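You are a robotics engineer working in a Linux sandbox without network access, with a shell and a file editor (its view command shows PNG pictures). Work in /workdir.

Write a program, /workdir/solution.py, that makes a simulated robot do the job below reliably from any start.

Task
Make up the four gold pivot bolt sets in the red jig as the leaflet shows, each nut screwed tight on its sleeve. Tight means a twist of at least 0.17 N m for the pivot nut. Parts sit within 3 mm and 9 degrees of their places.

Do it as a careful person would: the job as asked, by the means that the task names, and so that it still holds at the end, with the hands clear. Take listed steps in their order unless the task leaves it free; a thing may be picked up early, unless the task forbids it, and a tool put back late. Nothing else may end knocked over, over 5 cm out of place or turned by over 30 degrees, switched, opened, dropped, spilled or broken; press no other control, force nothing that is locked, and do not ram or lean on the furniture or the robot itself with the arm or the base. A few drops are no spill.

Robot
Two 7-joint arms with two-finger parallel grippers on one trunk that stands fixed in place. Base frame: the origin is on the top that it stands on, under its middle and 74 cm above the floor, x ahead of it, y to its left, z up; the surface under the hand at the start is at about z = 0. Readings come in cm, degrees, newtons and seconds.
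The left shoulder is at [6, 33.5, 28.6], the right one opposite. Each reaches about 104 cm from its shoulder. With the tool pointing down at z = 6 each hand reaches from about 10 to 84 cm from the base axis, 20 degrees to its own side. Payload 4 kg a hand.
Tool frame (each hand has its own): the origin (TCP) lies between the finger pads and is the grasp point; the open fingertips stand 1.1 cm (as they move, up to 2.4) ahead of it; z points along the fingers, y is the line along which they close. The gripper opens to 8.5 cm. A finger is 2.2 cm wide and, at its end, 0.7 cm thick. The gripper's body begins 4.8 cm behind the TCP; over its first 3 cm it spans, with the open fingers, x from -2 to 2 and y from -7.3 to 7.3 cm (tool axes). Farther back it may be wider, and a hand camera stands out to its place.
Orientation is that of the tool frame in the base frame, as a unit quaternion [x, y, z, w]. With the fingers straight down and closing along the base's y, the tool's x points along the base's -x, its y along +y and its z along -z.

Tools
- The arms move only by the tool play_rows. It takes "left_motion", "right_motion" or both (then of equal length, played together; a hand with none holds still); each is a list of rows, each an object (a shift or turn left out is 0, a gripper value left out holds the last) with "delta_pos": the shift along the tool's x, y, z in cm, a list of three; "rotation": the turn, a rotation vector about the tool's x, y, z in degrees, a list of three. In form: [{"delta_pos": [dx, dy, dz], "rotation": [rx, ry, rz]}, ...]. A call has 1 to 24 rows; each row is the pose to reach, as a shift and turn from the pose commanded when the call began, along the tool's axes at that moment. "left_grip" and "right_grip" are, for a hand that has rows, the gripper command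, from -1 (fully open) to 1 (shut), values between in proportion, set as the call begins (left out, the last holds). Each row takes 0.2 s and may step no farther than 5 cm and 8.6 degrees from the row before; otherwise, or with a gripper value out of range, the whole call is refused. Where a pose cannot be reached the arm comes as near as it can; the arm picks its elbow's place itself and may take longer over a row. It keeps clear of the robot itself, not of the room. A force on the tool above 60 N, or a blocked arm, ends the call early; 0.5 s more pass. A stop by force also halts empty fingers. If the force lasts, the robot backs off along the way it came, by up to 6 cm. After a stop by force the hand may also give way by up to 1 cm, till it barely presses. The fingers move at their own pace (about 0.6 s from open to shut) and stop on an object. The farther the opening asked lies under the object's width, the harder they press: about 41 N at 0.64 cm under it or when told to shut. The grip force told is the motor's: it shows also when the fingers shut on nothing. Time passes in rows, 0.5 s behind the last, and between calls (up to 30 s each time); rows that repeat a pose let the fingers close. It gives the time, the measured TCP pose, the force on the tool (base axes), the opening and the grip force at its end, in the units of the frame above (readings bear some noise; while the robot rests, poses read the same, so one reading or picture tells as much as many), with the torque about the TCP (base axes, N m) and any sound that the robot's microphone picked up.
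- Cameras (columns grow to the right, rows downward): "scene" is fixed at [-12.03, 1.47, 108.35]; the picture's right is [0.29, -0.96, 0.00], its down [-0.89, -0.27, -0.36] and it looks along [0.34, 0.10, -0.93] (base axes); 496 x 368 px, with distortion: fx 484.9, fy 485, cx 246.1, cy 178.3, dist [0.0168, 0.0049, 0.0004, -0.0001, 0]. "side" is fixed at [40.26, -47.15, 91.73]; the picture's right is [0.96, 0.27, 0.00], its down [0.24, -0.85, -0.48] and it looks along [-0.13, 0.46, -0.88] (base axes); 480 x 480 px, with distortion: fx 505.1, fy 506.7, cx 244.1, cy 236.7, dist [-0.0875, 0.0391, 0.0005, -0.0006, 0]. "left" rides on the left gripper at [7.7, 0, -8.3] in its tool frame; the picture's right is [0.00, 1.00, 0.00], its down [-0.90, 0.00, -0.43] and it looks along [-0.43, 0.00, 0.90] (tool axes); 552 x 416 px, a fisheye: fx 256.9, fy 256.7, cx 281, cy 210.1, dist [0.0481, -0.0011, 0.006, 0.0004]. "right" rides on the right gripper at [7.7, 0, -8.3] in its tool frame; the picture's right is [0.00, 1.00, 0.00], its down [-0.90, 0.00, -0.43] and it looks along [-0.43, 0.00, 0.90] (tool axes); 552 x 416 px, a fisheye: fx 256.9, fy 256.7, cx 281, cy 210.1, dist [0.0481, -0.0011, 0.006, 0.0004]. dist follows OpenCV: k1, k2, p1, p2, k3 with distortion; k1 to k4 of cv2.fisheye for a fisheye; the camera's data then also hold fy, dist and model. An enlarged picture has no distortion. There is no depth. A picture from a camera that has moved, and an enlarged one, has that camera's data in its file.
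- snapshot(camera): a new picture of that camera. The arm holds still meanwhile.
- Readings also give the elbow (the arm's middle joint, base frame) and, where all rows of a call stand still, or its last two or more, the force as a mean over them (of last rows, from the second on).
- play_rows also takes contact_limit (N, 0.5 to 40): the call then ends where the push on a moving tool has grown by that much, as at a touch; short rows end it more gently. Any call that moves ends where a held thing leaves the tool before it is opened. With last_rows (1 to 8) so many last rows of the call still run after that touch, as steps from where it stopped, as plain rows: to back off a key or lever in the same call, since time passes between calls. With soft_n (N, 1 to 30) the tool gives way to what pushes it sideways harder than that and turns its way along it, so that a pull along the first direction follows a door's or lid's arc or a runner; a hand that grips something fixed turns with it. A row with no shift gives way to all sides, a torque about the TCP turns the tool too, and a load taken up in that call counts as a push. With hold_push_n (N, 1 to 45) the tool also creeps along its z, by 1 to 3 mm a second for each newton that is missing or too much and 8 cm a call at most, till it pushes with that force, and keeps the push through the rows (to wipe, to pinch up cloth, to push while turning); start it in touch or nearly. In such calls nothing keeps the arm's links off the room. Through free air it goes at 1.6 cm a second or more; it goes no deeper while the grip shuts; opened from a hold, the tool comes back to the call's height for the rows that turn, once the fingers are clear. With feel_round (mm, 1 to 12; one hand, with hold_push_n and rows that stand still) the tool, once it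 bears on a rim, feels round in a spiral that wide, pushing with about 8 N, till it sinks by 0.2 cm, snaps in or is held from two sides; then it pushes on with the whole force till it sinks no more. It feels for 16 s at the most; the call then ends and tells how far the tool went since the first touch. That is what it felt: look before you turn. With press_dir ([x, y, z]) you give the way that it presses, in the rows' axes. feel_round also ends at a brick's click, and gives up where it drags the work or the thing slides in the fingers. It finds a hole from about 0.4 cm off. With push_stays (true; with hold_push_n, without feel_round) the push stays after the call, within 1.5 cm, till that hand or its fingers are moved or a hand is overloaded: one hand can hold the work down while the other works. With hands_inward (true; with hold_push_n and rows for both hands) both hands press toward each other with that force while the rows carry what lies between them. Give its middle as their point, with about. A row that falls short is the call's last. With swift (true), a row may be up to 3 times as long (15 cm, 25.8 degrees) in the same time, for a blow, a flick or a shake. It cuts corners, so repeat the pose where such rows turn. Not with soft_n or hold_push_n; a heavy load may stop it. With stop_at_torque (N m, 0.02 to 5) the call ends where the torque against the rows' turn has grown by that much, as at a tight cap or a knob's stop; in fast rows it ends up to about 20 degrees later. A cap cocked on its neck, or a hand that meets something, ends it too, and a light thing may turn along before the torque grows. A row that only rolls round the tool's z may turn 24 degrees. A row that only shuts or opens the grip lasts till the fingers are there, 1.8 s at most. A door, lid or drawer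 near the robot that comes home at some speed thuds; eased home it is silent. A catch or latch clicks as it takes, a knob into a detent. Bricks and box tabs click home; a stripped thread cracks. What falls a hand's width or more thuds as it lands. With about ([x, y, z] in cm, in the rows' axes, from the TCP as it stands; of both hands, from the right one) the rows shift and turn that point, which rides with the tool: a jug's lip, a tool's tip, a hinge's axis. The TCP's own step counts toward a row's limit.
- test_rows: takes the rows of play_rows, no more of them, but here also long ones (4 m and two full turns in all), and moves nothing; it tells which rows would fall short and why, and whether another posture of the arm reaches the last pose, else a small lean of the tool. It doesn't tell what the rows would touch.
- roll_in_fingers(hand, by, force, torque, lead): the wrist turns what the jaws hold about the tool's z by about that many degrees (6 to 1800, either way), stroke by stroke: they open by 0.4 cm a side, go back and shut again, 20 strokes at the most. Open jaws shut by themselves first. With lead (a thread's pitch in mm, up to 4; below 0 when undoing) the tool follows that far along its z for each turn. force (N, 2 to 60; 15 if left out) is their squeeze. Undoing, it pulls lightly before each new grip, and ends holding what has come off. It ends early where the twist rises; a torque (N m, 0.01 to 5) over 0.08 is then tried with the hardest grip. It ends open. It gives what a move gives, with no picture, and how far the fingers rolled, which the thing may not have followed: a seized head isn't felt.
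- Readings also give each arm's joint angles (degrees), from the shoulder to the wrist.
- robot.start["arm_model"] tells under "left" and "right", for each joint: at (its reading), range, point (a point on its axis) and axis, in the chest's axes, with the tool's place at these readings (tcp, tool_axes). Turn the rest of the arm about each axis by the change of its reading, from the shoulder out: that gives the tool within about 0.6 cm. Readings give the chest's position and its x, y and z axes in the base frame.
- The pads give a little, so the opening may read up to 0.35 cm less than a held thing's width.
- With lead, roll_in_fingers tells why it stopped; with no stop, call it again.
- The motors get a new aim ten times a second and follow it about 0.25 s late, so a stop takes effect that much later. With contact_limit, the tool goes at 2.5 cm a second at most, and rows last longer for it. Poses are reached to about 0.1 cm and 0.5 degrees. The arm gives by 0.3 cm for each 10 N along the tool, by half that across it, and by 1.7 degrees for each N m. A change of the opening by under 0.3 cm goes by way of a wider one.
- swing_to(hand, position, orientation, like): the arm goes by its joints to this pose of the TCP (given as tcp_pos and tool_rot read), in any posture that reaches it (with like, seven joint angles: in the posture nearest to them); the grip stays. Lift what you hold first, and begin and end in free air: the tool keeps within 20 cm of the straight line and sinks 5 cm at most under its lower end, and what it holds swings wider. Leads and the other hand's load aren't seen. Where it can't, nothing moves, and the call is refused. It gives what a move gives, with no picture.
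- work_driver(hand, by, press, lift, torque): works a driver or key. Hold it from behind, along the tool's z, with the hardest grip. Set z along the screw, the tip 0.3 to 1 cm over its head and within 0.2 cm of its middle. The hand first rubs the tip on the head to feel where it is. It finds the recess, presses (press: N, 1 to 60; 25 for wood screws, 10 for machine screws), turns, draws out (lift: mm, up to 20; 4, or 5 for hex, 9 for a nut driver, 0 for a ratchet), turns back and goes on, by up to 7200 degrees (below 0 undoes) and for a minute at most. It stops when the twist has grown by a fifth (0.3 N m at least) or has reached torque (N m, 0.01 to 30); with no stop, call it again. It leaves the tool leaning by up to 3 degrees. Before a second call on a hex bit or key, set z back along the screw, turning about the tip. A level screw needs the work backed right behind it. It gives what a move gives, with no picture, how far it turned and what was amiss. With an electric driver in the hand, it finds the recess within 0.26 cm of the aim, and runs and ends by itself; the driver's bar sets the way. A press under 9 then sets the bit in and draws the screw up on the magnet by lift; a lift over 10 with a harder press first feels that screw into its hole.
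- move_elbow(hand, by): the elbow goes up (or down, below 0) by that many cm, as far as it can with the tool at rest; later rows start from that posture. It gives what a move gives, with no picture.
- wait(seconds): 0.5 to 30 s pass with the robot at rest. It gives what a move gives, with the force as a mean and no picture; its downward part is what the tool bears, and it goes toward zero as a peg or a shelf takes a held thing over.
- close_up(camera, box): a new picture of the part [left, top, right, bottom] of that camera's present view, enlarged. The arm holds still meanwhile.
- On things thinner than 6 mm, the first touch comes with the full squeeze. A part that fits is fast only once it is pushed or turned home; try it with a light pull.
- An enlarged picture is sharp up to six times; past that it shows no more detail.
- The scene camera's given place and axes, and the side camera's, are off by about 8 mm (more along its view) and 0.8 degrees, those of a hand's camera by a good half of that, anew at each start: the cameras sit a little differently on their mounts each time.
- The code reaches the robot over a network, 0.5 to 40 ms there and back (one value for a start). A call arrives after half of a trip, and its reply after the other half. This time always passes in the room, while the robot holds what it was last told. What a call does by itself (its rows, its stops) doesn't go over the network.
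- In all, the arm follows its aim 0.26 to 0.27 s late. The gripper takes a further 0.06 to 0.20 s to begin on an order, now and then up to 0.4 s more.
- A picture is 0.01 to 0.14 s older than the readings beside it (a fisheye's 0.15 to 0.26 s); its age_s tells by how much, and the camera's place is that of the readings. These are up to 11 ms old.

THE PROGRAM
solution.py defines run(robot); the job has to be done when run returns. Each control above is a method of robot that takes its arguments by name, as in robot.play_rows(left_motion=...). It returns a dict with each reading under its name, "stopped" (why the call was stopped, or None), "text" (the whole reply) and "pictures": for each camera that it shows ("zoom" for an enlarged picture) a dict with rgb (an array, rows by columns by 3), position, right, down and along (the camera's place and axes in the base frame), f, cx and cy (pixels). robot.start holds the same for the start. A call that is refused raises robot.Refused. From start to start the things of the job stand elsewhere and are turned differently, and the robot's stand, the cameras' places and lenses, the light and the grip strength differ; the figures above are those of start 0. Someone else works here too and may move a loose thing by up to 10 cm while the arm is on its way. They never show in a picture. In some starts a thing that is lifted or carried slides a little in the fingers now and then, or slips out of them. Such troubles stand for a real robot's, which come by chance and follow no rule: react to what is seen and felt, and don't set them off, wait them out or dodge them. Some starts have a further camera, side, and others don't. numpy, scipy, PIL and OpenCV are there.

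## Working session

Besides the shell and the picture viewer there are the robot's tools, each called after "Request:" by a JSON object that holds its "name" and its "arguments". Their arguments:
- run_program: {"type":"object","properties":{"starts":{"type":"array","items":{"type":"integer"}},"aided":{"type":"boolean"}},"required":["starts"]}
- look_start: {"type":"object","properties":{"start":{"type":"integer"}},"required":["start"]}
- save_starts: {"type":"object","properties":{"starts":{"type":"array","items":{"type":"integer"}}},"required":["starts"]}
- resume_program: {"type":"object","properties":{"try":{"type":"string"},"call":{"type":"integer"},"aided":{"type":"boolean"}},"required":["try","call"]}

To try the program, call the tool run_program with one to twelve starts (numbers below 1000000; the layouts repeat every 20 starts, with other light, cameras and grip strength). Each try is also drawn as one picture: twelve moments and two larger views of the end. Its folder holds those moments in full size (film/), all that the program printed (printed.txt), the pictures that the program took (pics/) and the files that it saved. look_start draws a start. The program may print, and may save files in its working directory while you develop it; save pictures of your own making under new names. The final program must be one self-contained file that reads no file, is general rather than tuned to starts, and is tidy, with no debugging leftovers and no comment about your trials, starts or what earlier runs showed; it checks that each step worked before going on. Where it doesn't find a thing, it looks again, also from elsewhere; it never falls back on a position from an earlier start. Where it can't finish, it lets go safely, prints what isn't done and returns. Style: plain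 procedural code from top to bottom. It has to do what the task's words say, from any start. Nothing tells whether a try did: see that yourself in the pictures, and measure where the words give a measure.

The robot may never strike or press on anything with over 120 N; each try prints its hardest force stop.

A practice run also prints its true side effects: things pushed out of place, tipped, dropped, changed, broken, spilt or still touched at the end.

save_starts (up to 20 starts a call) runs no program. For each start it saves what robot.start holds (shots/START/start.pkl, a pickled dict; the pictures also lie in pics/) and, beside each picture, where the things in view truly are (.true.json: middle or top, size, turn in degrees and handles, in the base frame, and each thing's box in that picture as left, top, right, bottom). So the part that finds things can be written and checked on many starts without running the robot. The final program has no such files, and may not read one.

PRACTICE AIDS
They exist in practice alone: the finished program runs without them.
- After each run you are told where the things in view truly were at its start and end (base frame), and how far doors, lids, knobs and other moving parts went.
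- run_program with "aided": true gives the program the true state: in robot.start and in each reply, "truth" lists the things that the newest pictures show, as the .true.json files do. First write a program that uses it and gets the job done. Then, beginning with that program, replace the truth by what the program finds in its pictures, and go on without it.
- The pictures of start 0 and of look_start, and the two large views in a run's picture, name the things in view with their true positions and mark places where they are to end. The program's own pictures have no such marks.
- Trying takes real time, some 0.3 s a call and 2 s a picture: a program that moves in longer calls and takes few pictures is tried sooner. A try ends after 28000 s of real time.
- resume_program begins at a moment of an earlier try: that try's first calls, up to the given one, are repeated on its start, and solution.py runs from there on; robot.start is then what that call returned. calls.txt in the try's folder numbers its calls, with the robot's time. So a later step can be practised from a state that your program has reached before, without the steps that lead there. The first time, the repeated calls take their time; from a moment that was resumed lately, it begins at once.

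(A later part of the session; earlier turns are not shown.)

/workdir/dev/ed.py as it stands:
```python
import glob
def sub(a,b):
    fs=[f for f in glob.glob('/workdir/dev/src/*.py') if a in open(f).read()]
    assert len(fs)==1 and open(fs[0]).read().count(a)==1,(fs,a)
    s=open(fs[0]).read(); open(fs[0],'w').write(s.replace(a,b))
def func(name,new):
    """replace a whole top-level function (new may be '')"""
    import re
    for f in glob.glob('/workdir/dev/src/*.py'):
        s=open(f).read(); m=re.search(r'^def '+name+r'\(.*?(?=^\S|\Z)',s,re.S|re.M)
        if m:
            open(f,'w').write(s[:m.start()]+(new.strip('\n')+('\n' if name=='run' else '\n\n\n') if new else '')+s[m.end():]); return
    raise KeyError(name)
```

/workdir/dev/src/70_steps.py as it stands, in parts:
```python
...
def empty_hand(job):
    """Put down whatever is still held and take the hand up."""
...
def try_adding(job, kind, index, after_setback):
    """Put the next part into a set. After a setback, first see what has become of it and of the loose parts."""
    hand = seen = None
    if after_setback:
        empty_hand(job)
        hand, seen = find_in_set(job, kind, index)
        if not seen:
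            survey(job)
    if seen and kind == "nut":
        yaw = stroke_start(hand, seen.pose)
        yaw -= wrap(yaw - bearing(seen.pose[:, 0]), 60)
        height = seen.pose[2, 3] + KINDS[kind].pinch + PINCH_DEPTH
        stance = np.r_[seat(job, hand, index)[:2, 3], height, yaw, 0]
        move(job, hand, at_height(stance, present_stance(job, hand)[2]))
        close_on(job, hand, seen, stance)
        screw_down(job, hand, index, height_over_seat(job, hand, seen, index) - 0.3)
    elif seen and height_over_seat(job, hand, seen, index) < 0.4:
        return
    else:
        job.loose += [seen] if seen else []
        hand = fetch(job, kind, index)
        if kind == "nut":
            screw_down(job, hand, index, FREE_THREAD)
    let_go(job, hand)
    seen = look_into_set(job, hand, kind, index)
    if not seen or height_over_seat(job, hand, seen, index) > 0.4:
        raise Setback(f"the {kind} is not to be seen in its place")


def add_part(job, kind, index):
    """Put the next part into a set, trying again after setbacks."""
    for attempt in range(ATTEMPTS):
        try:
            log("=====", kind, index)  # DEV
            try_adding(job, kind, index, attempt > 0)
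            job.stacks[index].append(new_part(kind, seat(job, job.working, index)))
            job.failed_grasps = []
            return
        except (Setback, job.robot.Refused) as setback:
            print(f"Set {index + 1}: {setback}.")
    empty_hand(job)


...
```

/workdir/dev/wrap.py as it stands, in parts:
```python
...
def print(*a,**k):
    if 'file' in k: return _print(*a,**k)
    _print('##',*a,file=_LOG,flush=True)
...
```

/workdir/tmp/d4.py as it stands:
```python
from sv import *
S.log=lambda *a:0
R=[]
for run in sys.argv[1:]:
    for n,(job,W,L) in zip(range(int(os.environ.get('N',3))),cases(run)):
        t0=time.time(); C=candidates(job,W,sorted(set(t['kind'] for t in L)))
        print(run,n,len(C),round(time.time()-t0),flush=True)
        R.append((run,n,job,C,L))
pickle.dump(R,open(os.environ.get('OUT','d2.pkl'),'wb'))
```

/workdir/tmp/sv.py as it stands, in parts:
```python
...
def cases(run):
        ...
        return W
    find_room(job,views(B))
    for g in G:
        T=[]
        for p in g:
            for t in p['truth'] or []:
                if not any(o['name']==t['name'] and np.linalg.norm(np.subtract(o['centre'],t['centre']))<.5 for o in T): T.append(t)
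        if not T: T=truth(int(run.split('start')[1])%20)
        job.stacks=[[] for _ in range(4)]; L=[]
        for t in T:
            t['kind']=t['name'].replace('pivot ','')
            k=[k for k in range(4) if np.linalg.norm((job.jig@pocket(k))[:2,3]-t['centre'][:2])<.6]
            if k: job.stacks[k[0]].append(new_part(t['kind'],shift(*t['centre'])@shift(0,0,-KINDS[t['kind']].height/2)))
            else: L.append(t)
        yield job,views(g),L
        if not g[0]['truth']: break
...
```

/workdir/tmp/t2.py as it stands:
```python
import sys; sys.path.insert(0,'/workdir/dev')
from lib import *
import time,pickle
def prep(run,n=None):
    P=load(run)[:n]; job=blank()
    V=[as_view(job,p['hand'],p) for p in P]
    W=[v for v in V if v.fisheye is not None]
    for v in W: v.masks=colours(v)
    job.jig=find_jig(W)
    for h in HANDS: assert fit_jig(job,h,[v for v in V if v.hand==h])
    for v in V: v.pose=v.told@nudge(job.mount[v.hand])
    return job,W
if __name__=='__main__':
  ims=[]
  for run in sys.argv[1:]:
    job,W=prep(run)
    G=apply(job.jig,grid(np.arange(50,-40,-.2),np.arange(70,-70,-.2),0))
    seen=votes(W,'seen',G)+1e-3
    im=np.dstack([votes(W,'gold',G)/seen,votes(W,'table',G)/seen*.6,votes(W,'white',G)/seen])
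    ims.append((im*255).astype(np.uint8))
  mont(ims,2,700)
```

```bash
cd /workdir/tmp; export OMP_NUM_THREADS=1 OPENBLAS_NUM_THREADS=1 OPENCV_FOR_THREADS_NUM=1
sed -i 's/        job.stacks=\[\[\] for _ in range(4)\]; L=\[\]/        job.stacks=[[] for _ in range(4)]; L=[]; job.misses=[]; job.loose=[]; job.failed_grasps=[]/' sv.py
(N=2 OUT=d2a.pkl python3 d4.py 010_start21 010_start23 010_start24 009_start20 > a.log 2>&1 &
N=2 OUT=d2b.pkl python3 d4.py 010_start27 010_start26 010_start28 009_start22 > b.log 2>&1; wait); cat a.log b.log; python3 d5.py; python3 t8.py 010_start27 010_start21 2>&1 | tail -40
```

```text
010_start21 0 199 18
010_start21 1 31 9
010_start23 0 152 18
010_start23 1 178 16
010_start24 0 171 17
010_start24 1 189 18
009_start20 0 200 18
009_start20 1 169 16
010_start27 0 164 18
010_start27 1 32 8
010_start26 0 167 16
010_start26 1 10 3
010_start28 0 171 16
010_start28 1 100 15
009_start22 0 183 17
009_start22 1 171 17
== ('black sleeve', False, False) 0 0.0   F 0.31 27 1 [ 35. -27.   1.]
== ('black sleeve', True, False) 28 0.66   F 0.45 22 0 [29.  6.  3.]
   T 0.54 21 1 [20. 48.  3.] 0
   T 0.56 20 0 [41. 14.  3.] 0
   C 0.24 ('black sleeve', True, True) 24 0 [28.  2.  4.]
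   C 0.24 ('black sleeve', True, True) 24 1 [28.  2.  4.]
== ('black sleeve', True, True) 0 0.0   F 0.4 21 0 [30. 11.  5.]
== ('long bolt', False, False) 3 0.64   F 0.37 23 0 [ 59. -45.   1.]
   T 0.6 22 1 [19. 19.  1.] 93
   T 0.64 23 1 [48. 12.  1.] 93
   C 0.03 ('short bolt', False, False) 23 1 [48. 10.  1.]
   C 0.06 ('short bolt', False, False) 24 1 [44. -2.  1.]
== ('long bolt', True, False) 20 0.63   F 0.47 26 0 [17.  4.  4.]
   T 0.52 21 0 [10. 16.  4.] 0
   T 0.55 21 0 [21.  9.  4.] 0
   C -0.0 ('short bolt', True, False) 22 0 [15. -2.  3.]
   C 0.09 ('nut', False, False) 21 0 [10. 16.  1.]
== ('long bolt', True, True) 0 0.0   F 0.26 23 1 [ 34. -47.   5.]
== ('nut', False, False) 0 0.0   F 0.29 24 1 [14. -1.  1.]
== ('nut', True, False) 61 0.61
   T 0.39 26 0 [ 18. -39.   1.] 0
   T 0.41 26 1 [ 18. -39.   1.] 0
   C 0.02 ('washer', True, False) 28 1 [17. -4.  0.]
   C 0.03 ('washer', True, False) 26 0 [ 17. -39.   0.]
== ('short bolt', False, False) 0 0.0   F 0.3 23 0 [ 59. -45.   1.]
== ('short bolt', True, False) 24 0.67   F 0.37 28 0 [20. -4.  3.]
   T 0.59 20 1 [39. -1.  3.] 0
   T 0.6 20 1 [15. 28.  3.] 0
   C 0.15 ('nut', True, False) 20 1 [39. -1.  1.]
   C 0.18 ('nut', True, False) 20 0 [34. 15.  1.]
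== ('washer', True, False) 0 0.0   F 0.26 20 0 [ 28. -32.   0.]
== ('washer', True, True) 52 0.88
   T 0.6 22 1 [ 28. -42.   3.] 0
   T 0.67 22 1 [ 30. -37.   3.] 0
   C 0.24 ('washer', True, True) 20 1 [ 30. -14.   2.]
   C 0.24 ('washer', True, True) 20 1 [ 29. -20.   2.]
== ('white sleeve', False, False) 0 0.0   F 0.32 27 1 [ 33. -66.   1.]
== ('white sleeve', False, True) 0 0.0   F 0.26 21 1 [ 33. -50.   3.]
== ('white sleeve', True, False) 28 0.72   F 0.28 21 0 [30. -8.  2.]
   T 0.6 21 1 [ 11. -16.   2.] 0
   T 0.63 27 1 [ 17. -41.   2.] 0
[-1.548  7.673  0.    81.092 -0.    91.235 -1.548] [ 0. -0. -0.  0.  0.  0.]
[-30.7     7.951   0.     80.763  -0.     91.286  -0.7  ] [ 0.  0.  0. -0.  0.  0.]
010_start27
  long bolt 0 left [ 46.  -5.   8. 498.   0.] cost 1.2 gap 3.4 1 1 (105.0, 0.2) 1 1.5
  short bolt 1 left [ 48.   2.   6. 128.   0.] cost 1.3 gap 3.3 1 1 (90.0, 1.0) 1 1.1
  short bolt 2 right [ 12.  18.   6. 224.   0.] cost 2.4 gap 3.8 1 2 (255.0, 1.4) 1 0.4
  long bolt 3 right [ 29.  25.   8. -21.  12.] cost 2.5 gap 5.3 1 1 (270.0, 1.4) 1 0.5
  washer 0 right [ 32. -44.   5. 259.   0.] cost 9.1 gap 0.9 1 2 (270.0, 2.3) 1 3.4
  washer 1 right [ 35. -28.   5. 259.   0.] cost 13.6 gap 0.9 1 1 (270.0, 5.8) 1 2.9
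  washer 2 right [ 33. -39.   5. 259.   0.] cost 15.8 gap 0.9 1 1 (270.0, 6.0) 1 1.9
  washer 3 right [ 34. -34.   5. 259.   0.] cost 12.1 gap 0.9 1 1 (270.0, 1.6) 1 1.0
  black sleeve 0 right [ 30.  15.   6. -70.   0.] cost 1.3 gap 4.4 1 1 (270.0, 1.1) 1 1.8
  white sleeve 1 right [ 24.  -1.   4. -46.   0.] cost 3.0 gap 3.6 1 1 (270.0, 2.3) 1 1.7
  white sleeve 2 right [ 17. -41.   3. 150.  24.] cost 11.1 gap 4.0 1 2 (255.0, 7.3) 2 0.5
  black sleeve 3 right [ 24.  33.   6. -81.   0.] cost 1.1 gap 3.6 1 2 (270.0, 0.4) 2 0.9
  nut 0 left [ 22. -17.   3. 106.   0.] cost 1.6 gap 3.3 2 1 (211.0, 0.5) 1 0.5
  nut 1 right [ 45. -47.   3. 159.   0.] cost 3.4 gap 3.3 1 1 (313.0, 2.2) 1 0.3
  nut 2 right [ 41. -21.   3. 476.   0.] cost 3.9 gap 2.6 1 1 (319.0, 2.3) 1 0.2
  nut 3 right [ 42. -15.   3. 206.   0.] cost 2.9 gap 2.6 1 1 (324.0, 0.7) 1 0.1
010_start21
  washer 1 right [ 35. -41.   5.  88.   0.] cost 13.2 gap 0.9 1 1 (270.0, 6.1) 1 4.0
  washer 2 right [ 36. -30.   5. 268.   0.] cost 15.8 gap 0.9 1 1 (270.0, 6.0) 1 2.8
  washer 3 right [ 36. -35.   5. 268.   0.] cost 11.6 gap 0.9 1 1 (270.0, 1.7) 1 1.3
```

```bash
cd /workdir/dev; python3 - <<'E'
from ed import *
sub('''    hand = seen = None
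    if after_setback:
        empty_hand(job)
''','''    hand = seen = None
    empty_hand(job)
    if after_setback:
''')
sub('''            print(f"Set {index + 1}: {setback}.")
    empty_hand(job)
''','''            print(f"Set {index + 1}: {setback}.")
''')
E
cd ..; dev/build
```

```text
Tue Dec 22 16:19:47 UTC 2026
```

Request:
{"name": "run_program", "arguments": {"starts": [21,23,24,29,30,31], "aided": true}}

```text
start 21: the program ran to its end; ended at 1647 s after 956 calls; force stops 0; side effects: none; picture: runs/011_start21/film.png
truly, at the start (base frame, cm): long pivot bolt middle [20.6, 8.6, 4.5], turned 141.0 degrees; pivot washer middle [35.9, -24.6, 2.8], turned -92.0 degrees; black sleeve middle [20.0, 48.4, 3.2], turned 58.0 degrees; short pivot bolt middle [27.5, 22.0, 3.3], turned 121.0 degrees; pivot washer middle [35.7, -30.0, 2.8], turned -92.0 degrees; white sleeve middle [35.4, -15.9, 1.9], turned -180.0 degrees; short pivot bolt middle [21.0, -0.3, 3.3], turned 25.0 degrees; pivot washer middle [35.5, -35.4, 2.8], turned -92.0 degrees; white sleeve middle [10.9, -16.0, 1.9], turned 84.0 degrees; long pivot bolt middle [9.4, 15.7, 4.5], turned -104.0 degrees; pivot washer middle [35.3, -40.8, 2.8], turned -92.0 degrees; black sleeve middle [45.8, 27.8, 3.2], turned -156.0 degrees; pivot nut middle [12.1, 8.6, 0.7], turned 96.0 degrees; pivot nut middle [51.7, -43.0, 0.7], turned 45.0 degrees; pivot nut middle [40.9, 2.2, 0.7], turned -145.0 degrees; pivot nut middle [22.3, -19.0, 0.7], turned 11.0 degrees
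truly, at the end (base frame, cm): long pivot bolt middle [29.0, 10.9, 5.3], turned 147.0 degrees; pivot washer middle [29.0, -2.3, 1.9], turned -99.0 degrees; black sleeve middle [29.0, 10.8, 5.3], turned -72.0 degrees; short pivot bolt middle [29.0, -2.3, 4.1], turned 87.0 degrees; pivot washer middle [29.0, 4.3, 1.9], turned -98.0 degrees; white sleeve middle [29.0, -2.3, 4.0], turned 142.0 degrees; short pivot bolt middle [29.0, 4.3, 4.1], turned 27.0 degrees; pivot washer middle [29.0, 10.9, 1.9], turned -84.0 degrees; white sleeve middle [29.0, 4.3, 4.0], turned 46.0 degrees; long pivot bolt middle [29.0, -8.9, 5.3], turned -153.0 degrees; pivot washer middle [29.0, -9.0, 1.9], turned -100.0 degrees; black sleeve middle [28.9, -8.9, 5.3], turned 121.0 degrees; pivot nut middle [29.0, 10.9, 9.1], turned 44.0 degrees; pivot nut middle [29.0, -2.3, 6.6], turned 155.0 degrees; pivot nut middle [29.0, 4.3, 6.6], turned 162.0 degrees; pivot nut middle [29.0, -8.9, 9.1], turned 160.0 degrees

start 23: the program ran to its end; ended at 1456 s after 855 calls; force stops 0; side effects: none; picture: runs/011_start23/film.png
truly, at the start (base frame, cm): long pivot bolt middle [48.9, 29.6, 4.5], turned -18.0 degrees; pivot washer middle [41.8, -13.5, 2.8], turned -96.0 degrees; black sleeve middle [24.2, 8.0, 3.2], turned -29.0 degrees; short pivot bolt middle [40.2, 19.4, 3.3], turned 160.0 degrees; pivot washer middle [41.2, -18.9, 2.8], turned -96.0 degrees; white sleeve middle [22.2, -21.6, 1.9], turned -118.0 degrees; short pivot bolt middle [32.3, 32.4, 3.3], turned -56.0 degrees; pivot washer middle [40.7, -24.3, 2.8], turned -96.0 degrees; white sleeve middle [25.6, -14.5, 1.9], turned -146.0 degrees; long pivot bolt middle [43.0, 5.0, 4.5], turned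 -49.0 degrees; pivot washer middle [40.2, -29.6, 2.8], turned -96.0 degrees; black sleeve middle [28.8, 45.6, 3.2], turned 149.0 degrees; pivot nut middle [15.3, -38.3, 0.7], turned 107.0 degrees; pivot nut middle [53.4, -31.6, 0.7], turned -124.0 degrees; pivot nut middle [59.1, -33.0, 0.7], turned -135.0 degrees; pivot nut middle [10.9, -15.3, 0.7], turned 79.0 degrees
truly, at the end (base frame, cm): long pivot bolt middle [34.0, 10.9, 5.3], turned -93.0 degrees; pivot washer middle [34.1, 10.9, 1.9], turned -104.0 degrees; black sleeve middle [34.0, -8.9, 5.3], turned -54.0 degrees; short pivot bolt middle [34.0, -2.3, 4.1], turned 87.0 degrees; pivot washer middle [34.0, -2.3, 1.9], turned -104.0 degrees; white sleeve middle [34.0, -2.3, 4.0], turned -127.0 degrees; short pivot bolt middle [34.0, 4.3, 4.1], turned -93.0 degrees; pivot washer middle [34.0, 4.3, 1.9], turned -105.0 degrees; white sleeve middle [34.0, 4.3, 4.0], turned -113.0 degrees; long pivot bolt middle [34.0, -8.9, 5.3], turned -33.0 degrees; pivot washer middle [34.0, -8.9, 1.9], turned -90.0 degrees; black sleeve middle [34.0, 10.9, 5.3], turned 68.0 degrees; pivot nut middle [34.0, 10.9, 9.1], turned -78.0 degrees; pivot nut middle [34.0, -2.3, 6.6], turned 31.0 degrees; pivot nut middle [34.0, 4.3, 6.6], turned -24.0 degrees; pivot nut middle [34.0, -8.9, 9.1], turned -76.0 degrees

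start 24: the program ran to its end; ended at 1685 s after 982 calls; force stops 0; side effects: none; picture: runs/011_start24/film.png
truly, at the start (base frame, cm): long pivot bolt middle [34.8, 36.0, 4.5], turned 160.0 degrees; pivot washer middle [42.7, -22.6, 2.8], turned -87.0 degrees; black sleeve middle [27.9, 1.9, 3.2], turned 49.0 degrees; short pivot bolt middle [43.6, -14.6, 3.3], turned 73.0 degrees; pivot washer middle [42.9, -28.0, 2.8], turned -87.0 degrees; white sleeve middle [24.1, -11.8, 1.9], turned 82.0 degrees; short pivot bolt middle [17.1, -0.8, 3.3], turned 34.0 degrees; pivot washer middle [43.1, -33.4, 2.8], turned -87.0 degrees; white sleeve middle [21.8, -40.0, 1.9], turned 10.0 degrees; long pivot bolt middle [23.7, 36.6, 4.5], turned -59.0 degrees; pivot washer middle [43.4, -38.8, 2.8], turned -87.0 degrees; black sleeve middle [27.9, 20.0, 3.2], turned 65.0 degrees; pivot nut middle [53.8, -35.3, 0.7], turned 102.0 degrees; pivot nut middle [23.2, -0.3, 0.7], turned 0.0 degrees; pivot nut middle [14.1, -20.9, 0.7], turned -18.0 degrees; pivot nut middle [17.3, -9.3, 0.7], turned -36.0 degrees
truly, at the end (base frame, cm): long pivot bolt middle [34.0, 5.9, 5.3], turned 27.0 degrees; pivot washer middle [34.0, -14.0, 1.9], turned -105.0 degrees; black sleeve middle [34.0, 5.9, 5.3], turned 129.0 degrees; short pivot bolt middle [34.0, -7.3, 4.1], turned 27.0 degrees; pivot washer middle [33.9, -0.7, 1.9], turned -63.0 degrees; white sleeve middle [34.0, -7.3, 4.0], turned 34.0 degrees; short pivot bolt middle [34.0, -0.7, 4.1], turned 87.0 degrees; pivot washer middle [34.1, 5.9, 1.9], turned -108.0 degrees; white sleeve middle [34.0, -0.7, 4.0], turned -162.0 degrees; long pivot bolt middle [34.0, -13.9, 5.3], turned 27.0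 degrees; pivot washer middle [33.9, -7.3, 1.9], turned 92.0 degrees; black sleeve middle [34.0, -14.0, 5.3], turned 46.0 degrees; pivot nut middle [34.0, -7.3, 6.6], turned -150.0 degrees; pivot nut middle [34.0, -0.7, 6.6], turned -28.0 degrees; pivot nut middle [34.0, 5.9, 9.1], turned -2.0 degrees; pivot nut middle [34.0, -13.9, 9.1], turned -71.0 degrees

start 29: the program ran to its end; ended at 1529 s after 901 calls; force stops 0; side effects: none; picture: runs/011_start29/film.png
truly, at the start (base frame, cm): long pivot bolt middle [13.1, 12.8, 4.5], turned 118.0 degrees; pivot washer middle [39.6, -21.5, 2.8], turned -90.0 degrees; black sleeve middle [32.3, 23.0, 3.2], turned -67.0 degrees; short pivot bolt middle [20.4, 35.6, 3.3], turned 73.0 degrees; pivot washer middle [39.6, -26.9, 2.8], turned -90.0 degrees; white sleeve middle [39.9, -2.6, 1.9], turned -58.0 degrees; short pivot bolt middle [34.0, -4.0, 3.3], turned 13.0 degrees; pivot washer middle [39.5, -32.3, 2.8], turned -90.0 degrees; white sleeve middle [46.6, -34.3, 1.9], turned 148.0 degrees; long pivot bolt middle [23.0, 16.5, 4.5], turned -91.0 degrees; pivot washer middle [39.5, -37.7, 2.8], turned -90.0 degrees; black sleeve middle [30.8, 35.6, 3.2], turned -112.0 degrees; pivot nut middle [57.1, -37.3, 0.7], turned 111.0 degrees; pivot nut middle [24.4, -18.3, 0.7], turned 106.0 degrees; pivot nut middle [22.4, -30.0, 0.7], turned 1.0 degrees; pivot nut middle [32.7, -24.5, 0.7], turned 94.0 degrees
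truly, at the end (base frame, cm): long pivot bolt middle [29.0, 10.9, 5.3], turned 87.0 degrees; pivot washer middle [29.0, -8.8, 1.9], turned -97.0 degrees; black sleeve middle [29.0, -8.9, 5.3], turned -137.0 degrees; short pivot bolt middle [29.0, 4.3, 4.1], turned -153.0 degrees; pivot washer middle [29.0, 4.4, 1.9], turned -96.0 degrees; white sleeve middle [29.0, -2.3, 4.0], turned 24.0 degrees; pivot washer middle [29.0, 11.0, 1.9], turned -98.0 degrees; white sleeve middle [29.0, 4.3, 4.0], turned -129.0 degrees; long pivot bolt middle [29.0, -8.9, 5.3], turned -153.0 degrees; pivot washer middle [29.0, -2.3, 1.9], turned 84.0 degrees; black sleeve middle [28.9, 10.9, 5.3], turned 119.0 degrees; pivot nut middle [29.0, -2.3, 6.6], turned 155.0 degrees; pivot nut middle [29.0, 4.3, 6.6], turned 172.0 degrees; pivot nut middle [29.0, -8.9, 9.1], turned 101.0 degrees; pivot nut middle [29.0, 10.9, 9.1], turned 118.0 degrees; size sixteen bolt middle [30.5, -50.5, 2.7], turned -90.0 degrees

start 30: the program ran to its end; ended at 1588 s after 956 calls; force stops 0; side effects: none; picture: runs/011_start30/film.png
truly, at the start (base frame, cm): long pivot bolt middle [41.9, -14.1, 4.5], turned 28.0 degrees; pivot washer middle [38.6, -24.4, 2.8], turned -94.0 degrees; black sleeve middle [30.2, 27.1, 3.2], turned 5.0 degrees; short pivot bolt middle [47.4, 24.7, 3.3], turned 116.0 degrees; pivot washer middle [38.2, -29.7, 2.8], turned -94.0 degrees; white sleeve middle [47.7, -16.1, 1.9], turned -110.0 degrees; short pivot bolt middle [41.0, 2.4, 3.3], turned 155.0 degrees; pivot washer middle [37.8, -35.1, 2.8], turned -94.0 degrees; white sleeve middle [22.5, -6.8, 1.9], turned -145.0 degrees; long pivot bolt middle [43.5, -5.6, 4.5], turned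 98.0 degrees; pivot washer middle [37.4, -40.5, 2.8], turned -94.0 degrees; black sleeve middle [25.3, 10.6, 3.2], turned 32.0 degrees; pivot nut middle [44.0, 9.8, 0.7], turned 22.0 degrees; pivot nut middle [32.4, -17.6, 0.7], turned 159.0 degrees; pivot nut middle [21.5, -22.2, 0.7], turned -33.0 degrees; pivot nut middle [22.6, -16.2, 0.7], turned -146.0 degrees
truly, at the end (base frame, cm): long pivot bolt middle [34.0, 10.9, 5.3], turned 27.0 degrees; pivot washer middle [34.0, -2.3, 1.9], turned -102.0 degrees; black sleeve middle [34.0, 10.9, 5.3], turned -64.0 degrees; short pivot bolt middle [34.0, 4.3, 4.1], turned 27.0 degrees; pivot washer middle [34.0, 10.9, 1.9], turned -88.0 degrees; white sleeve middle [34.0, 4.3, 4.0], turned 19.0 degrees; short pivot bolt middle [34.0, -2.3, 4.1], turned -153.0 degrees; pivot washer middle [34.0, 4.2, 1.9], turned -99.0 degrees; white sleeve middle [34.0, -2.3, 4.0], turned 177.0 degrees; long pivot bolt middle [34.0, -8.9, 5.3], turned 87.0 degrees; pivot washer middle [34.0, -8.9, 1.9], turned -104.0 degrees; black sleeve middle [34.0, -8.9, 5.3], turned -21.0 degrees; pivot nut middle [34.0, -8.9, 9.1], turned 23.0 degrees; pivot nut middle [34.0, 10.9, 9.1], turned -57.0 degrees; pivot nut middle [34.0, -2.3, 6.6], turned 52.0 degrees; pivot nut middle [34.0, 4.3, 6.6], turned 59.0 degrees

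start 31: the program ran to its end; ended at 1422 s after 830 calls; force stops 0; side effects: none; picture: runs/011_start31/film.png
truly, at the start (base frame, cm): long pivot bolt middle [36.5, 32.8, 4.5], turned -88.0 degrees; pivot washer middle [40.4, -19.1, 2.8], turned -90.0 degrees; black sleeve middle [15.0, 27.2, 3.2], turned -153.0 degrees; short pivot bolt middle [35.3, 19.7, 3.3], turned 100.0 degrees; pivot washer middle [40.5, -24.5, 2.8], turned -90.0 degrees; white sleeve middle [39.1, 0.1, 1.9], turned 139.0 degrees; short pivot bolt middle [34.9, 25.5, 3.3], turned 128.0 degrees; pivot washer middle [40.5, -29.9, 2.8], turned -90.0 degrees; white sleeve middle [16.3, 1.6, 1.9], turned -20.0 degrees; long pivot bolt middle [29.6, 26.1, 4.5], turned -167.0 degrees; pivot washer middle [40.6, -35.3, 2.8], turned -90.0 degrees; black sleeve middle [23.4, 41.5, 3.2], turned 11.0 degrees; pivot nut middle [55.6, -27.8, 0.7], turned 1.0 degrees; pivot nut middle [19.6, -16.3, 0.7], turned -156.0 degrees; pivot nut middle [49.2, -20.4, 0.7], turned -106.0 degrees; pivot nut middle [27.7, -22.9, 0.7], turned -124.0 degrees
truly, at the end (base frame, cm): long pivot bolt middle [29.0, -3.9, 5.3], turned -153.0 degrees; pivot washer middle [29.0, -3.8, 1.9], turned -96.0 degrees; black sleeve middle [29.0, 16.0, 5.3], turned 137.0 degrees; short pivot bolt middle [29.0, 2.7, 4.1], turned 87.0 degrees; pivot washer middle [29.0, 9.3, 1.9], turned -94.0 degrees; white sleeve middle [29.0, 2.7, 4.0], turned 71.0 degrees; short pivot bolt middle [29.0, 9.3, 4.1], turned 27.0 degrees; pivot washer middle [29.0, 16.0, 1.9], turned -94.0 degrees; white sleeve middle [29.0, 9.3, 4.0], turned 17.0 degrees; long pivot bolt middle [29.0, 15.9, 5.3], turned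 147.0 degrees; pivot washer middle [29.1, 2.7, 1.9], turned -94.0 degrees; black sleeve middle [29.0, -3.8, 5.3], turned -97.0 degrees; pivot nut middle [29.0, 9.3, 6.6], turned 106.0 degrees; pivot nut middle [29.0, 2.7, 6.6], turned -70.0 degrees; pivot nut middle [29.0, 15.9, 9.1], turned 107.0 degrees; pivot nut middle [29.0, -3.9, 9.1], turned -75.0 degrees
```

```bash
cd /workdir; dev/ev 011; for d in runs/011_*; do echo $d; grep -c examined $d/log.txt; grep SURVEY $d/log.txt | cut -c1-60; done
```

```text
== 011_start21
270:222 travel/rise R  motion=6 t 370.1 [20.6, 8.7, 19.92] stopped in row 6 (right hand): the held thing left the tool
271:## Set 4: the right hand was stopped on its way up.
575:## Set 2: the fingers did not close on the white sleeve.
1180:## Set 1 is made up and tight
1181:## Set 2 is made up and tight
1182:## Set 3 is made up and tight
1183:## Set 4 is made up and tight
1184:real 1299 cpu 115
== 011_start23
955:  placing [ 20.    1.    2.6 270.   37.1] 3.5
1065:## Set 1 is made up and tight
1066:## Set 2 is made up and tight
1067:## Set 3 is made up and tight
1068:## Set 4 is made up and tight
1069:real 1279 cpu 89
== 011_start24
149:139 travel/swing L swing_to hand=left t 262.0 [33.9, -13.93, 19.75] heard: thud stopped (left hand): the held thing left the tool
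150:## Set 1: the left hand was stopped on its way.
356:289 set_down/rise L  motion=7 t 502.5 [42.27, 4.19, 15.58] stopped in row 7 (left hand): the held thing left the tool
357:## Set 4: the left hand was stopped on its way up.
458:  placing [ 42.   14.2   5.2 270.1 -61. ] 7.2
1229:## Set 1 is made up and tight
1230:## Set 2 is made up and tight
1231:## Set 3 is made up and tight
1232:## Set 4 is made up and tight
1233:real 1357 cpu 132
== 011_start29
721:## Set 2: the fingers did not close on the nut.
1111:## Set 1 is made up and tight
1112:## Set 2 is made up and tight
1113:## Set 3 is made up and tight
1114:## Set 4 is made up and tight
1115:real 1328 cpu 87
== 011_start30
723:551 travel/swing L swing_to hand=left t 892.7 [27.64, -11.61, 14.97] heard: thud stopped (left hand): the held thing left the tool
724:## Set 2: the left hand was stopped on its way.
919:715 travel/rise L  motion=7 t 1160.7 [25.39, -14.16, 7.23] stopped in row 3 (left hand): the held thing left the tool
920:## Set 3: the left hand was stopped on its way up.
1195:## Set 1 is made up and tight
1196:## Set 2 is made up and tight
1197:## Set 3 is made up and tight
1198:## Set 4 is made up and tight
1199:real 1353 cpu 102
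== 011_start31
1024:## Set 1 is made up and tight
1025:## Set 2 is made up and tight
1026:## Set 3 is made up and tight
1027:## Set 4 is made up and tight
1028:real 1257 cpu 80
runs/011_start21
1
SURVEY missing [] ['washer [ 35.8 -30.    2.8] 0.88', 'washe
SURVEY missing [] ['washer [ 35.9 -24.6   2.8] 1.19', 'washe
SURVEY missing [] ['white sleeve [ 35.4 -15.9   2. ] 1.02', 
runs/011_start23
2
SURVEY missing [] ['washer [ 40.2 -29.5   2.8] 0.92', 'washe
runs/011_start24
2
SURVEY missing [] ['washer [ 43.1 -33.3   2.8] 0.95', 'washe
SURVEY missing [] ['washer [ 42.6 -22.5   2.8] 1.26', 'washe
SURVEY missing [] ['washer [ 42.8 -27.9   2.8] 1.35', 'washe
runs/011_start29
1
SURVEY missing [] ['washer [ 39.6 -26.8   2.8] 0.93', 'washe
SURVEY missing [] ['nut [ 32.8 -24.4   0.6] 1.05', 'nut [ 56
runs/011_start30
3
SURVEY missing [] ['washer [ 38.6 -24.2   2.8] 0.89', 'washe
SURVEY missing [] ['nut [ 32.4 -17.5   0.6] 1.05', 'nut [ 21
SURVEY missing [] ['nut [ 32.4 -17.5   0.6] 1.00', 'nut [ 25
runs/011_start31
1
SURVEY missing [] ['washer [ 40.4 -19.    2.8] 0.91', 'washe
```

```bash
cd /workdir; cp -r dev/src dev/src_v3; grep -h examined runs/011_*/log.txt | cut -c1-260
```

```text
  examined [('nut', array([ 51.6, -42.7,   0.6]), 0.49), ('nut', array([ 51.6, -42.9,   1.2]), 0.36)] -> ('nut', array([ 51.7, -43. ,   0.7]), array([0., 0., 1.]), 0.87, 0.61)
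  examined [('nut', array([ 59. , -32.8,   0.6]), 0.55), ('nut', array([ 58.8, -32.7,   1.2]), 0.44)] -> ('nut', array([ 59.1, -33. ,   0.7]), array([0., 0., 1.]), 0.91, 0.65)
  examined [('nut', array([ 15.4, -38.2,   0.6]), 0.5), ('nut', array([ 15.7, -38.4,   1.2]), 0.34)] -> ('nut', array([ 15.3, -38.3,   0.8]), array([-0.03, -0.  ,  1.  ]), 0.8, 0.57)
  examined [('long bolt', array([42. ,  3.3,  1. ]), 0.66)] -> ('long bolt', array([42. ,  3.4,  1. ]), array([ 0.31,  0.95, -0.05]), 0.76, 0.81)
  examined [('long bolt', array([41.7,  3.6,  1. ]), 0.54)] -> ('long bolt', array([41.9,  3.6,  1. ]), array([ 0.33,  0.94, -0.05]), 0.79, 0.79)
  examined [('nut', array([ 22.4, -29.9,   0.6]), 0.52), ('nut', array([ 22.6, -29.9,   1.2]), 0.39)] -> ('nut', array([ 22.4, -29.9,   0.8]), array([ 0.02, -0.01,  1.  ]), 0.81, 0.62)
  examined [('nut', array([ 22.8, -16.1,   0.6]), 0.52), ('nut', array([ 23.2, -16. ,   1.2]), 0.37)] -> ('nut', array([ 22.6, -16.3,   0.7]), array([0., 0., 1.]), 0.8, 0.62)
  examined [('nut', array([ 21.8, -22.1,   0.6]), 0.47), ('nut', array([ 22. , -22. ,   1.2]), 0.39)] -> ('nut', array([ 21.5, -22.3,   0.7]), array([0., 0., 1.]), 0.79, 0.59)
  examined [('nut', array([ 25.6, -14. ,   0.6]), 0.48), ('nut', array([ 25.6, -13.9,   1.2]), 0.41)] -> ('nut', array([ 25.3, -14.1,   0.7]), array([0., 0., 1.]), 0.84, 0.59)
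  examined [('nut', array([ 55.4, -27.7,   0.6]), 0.55), ('nut', array([ 55.2, -27.4,   1.2]), 0.43)] -> ('nut', array([ 55.6, -27.8,   0.7]), array([0., 0., 1.]), 0.87, 0.67)
```

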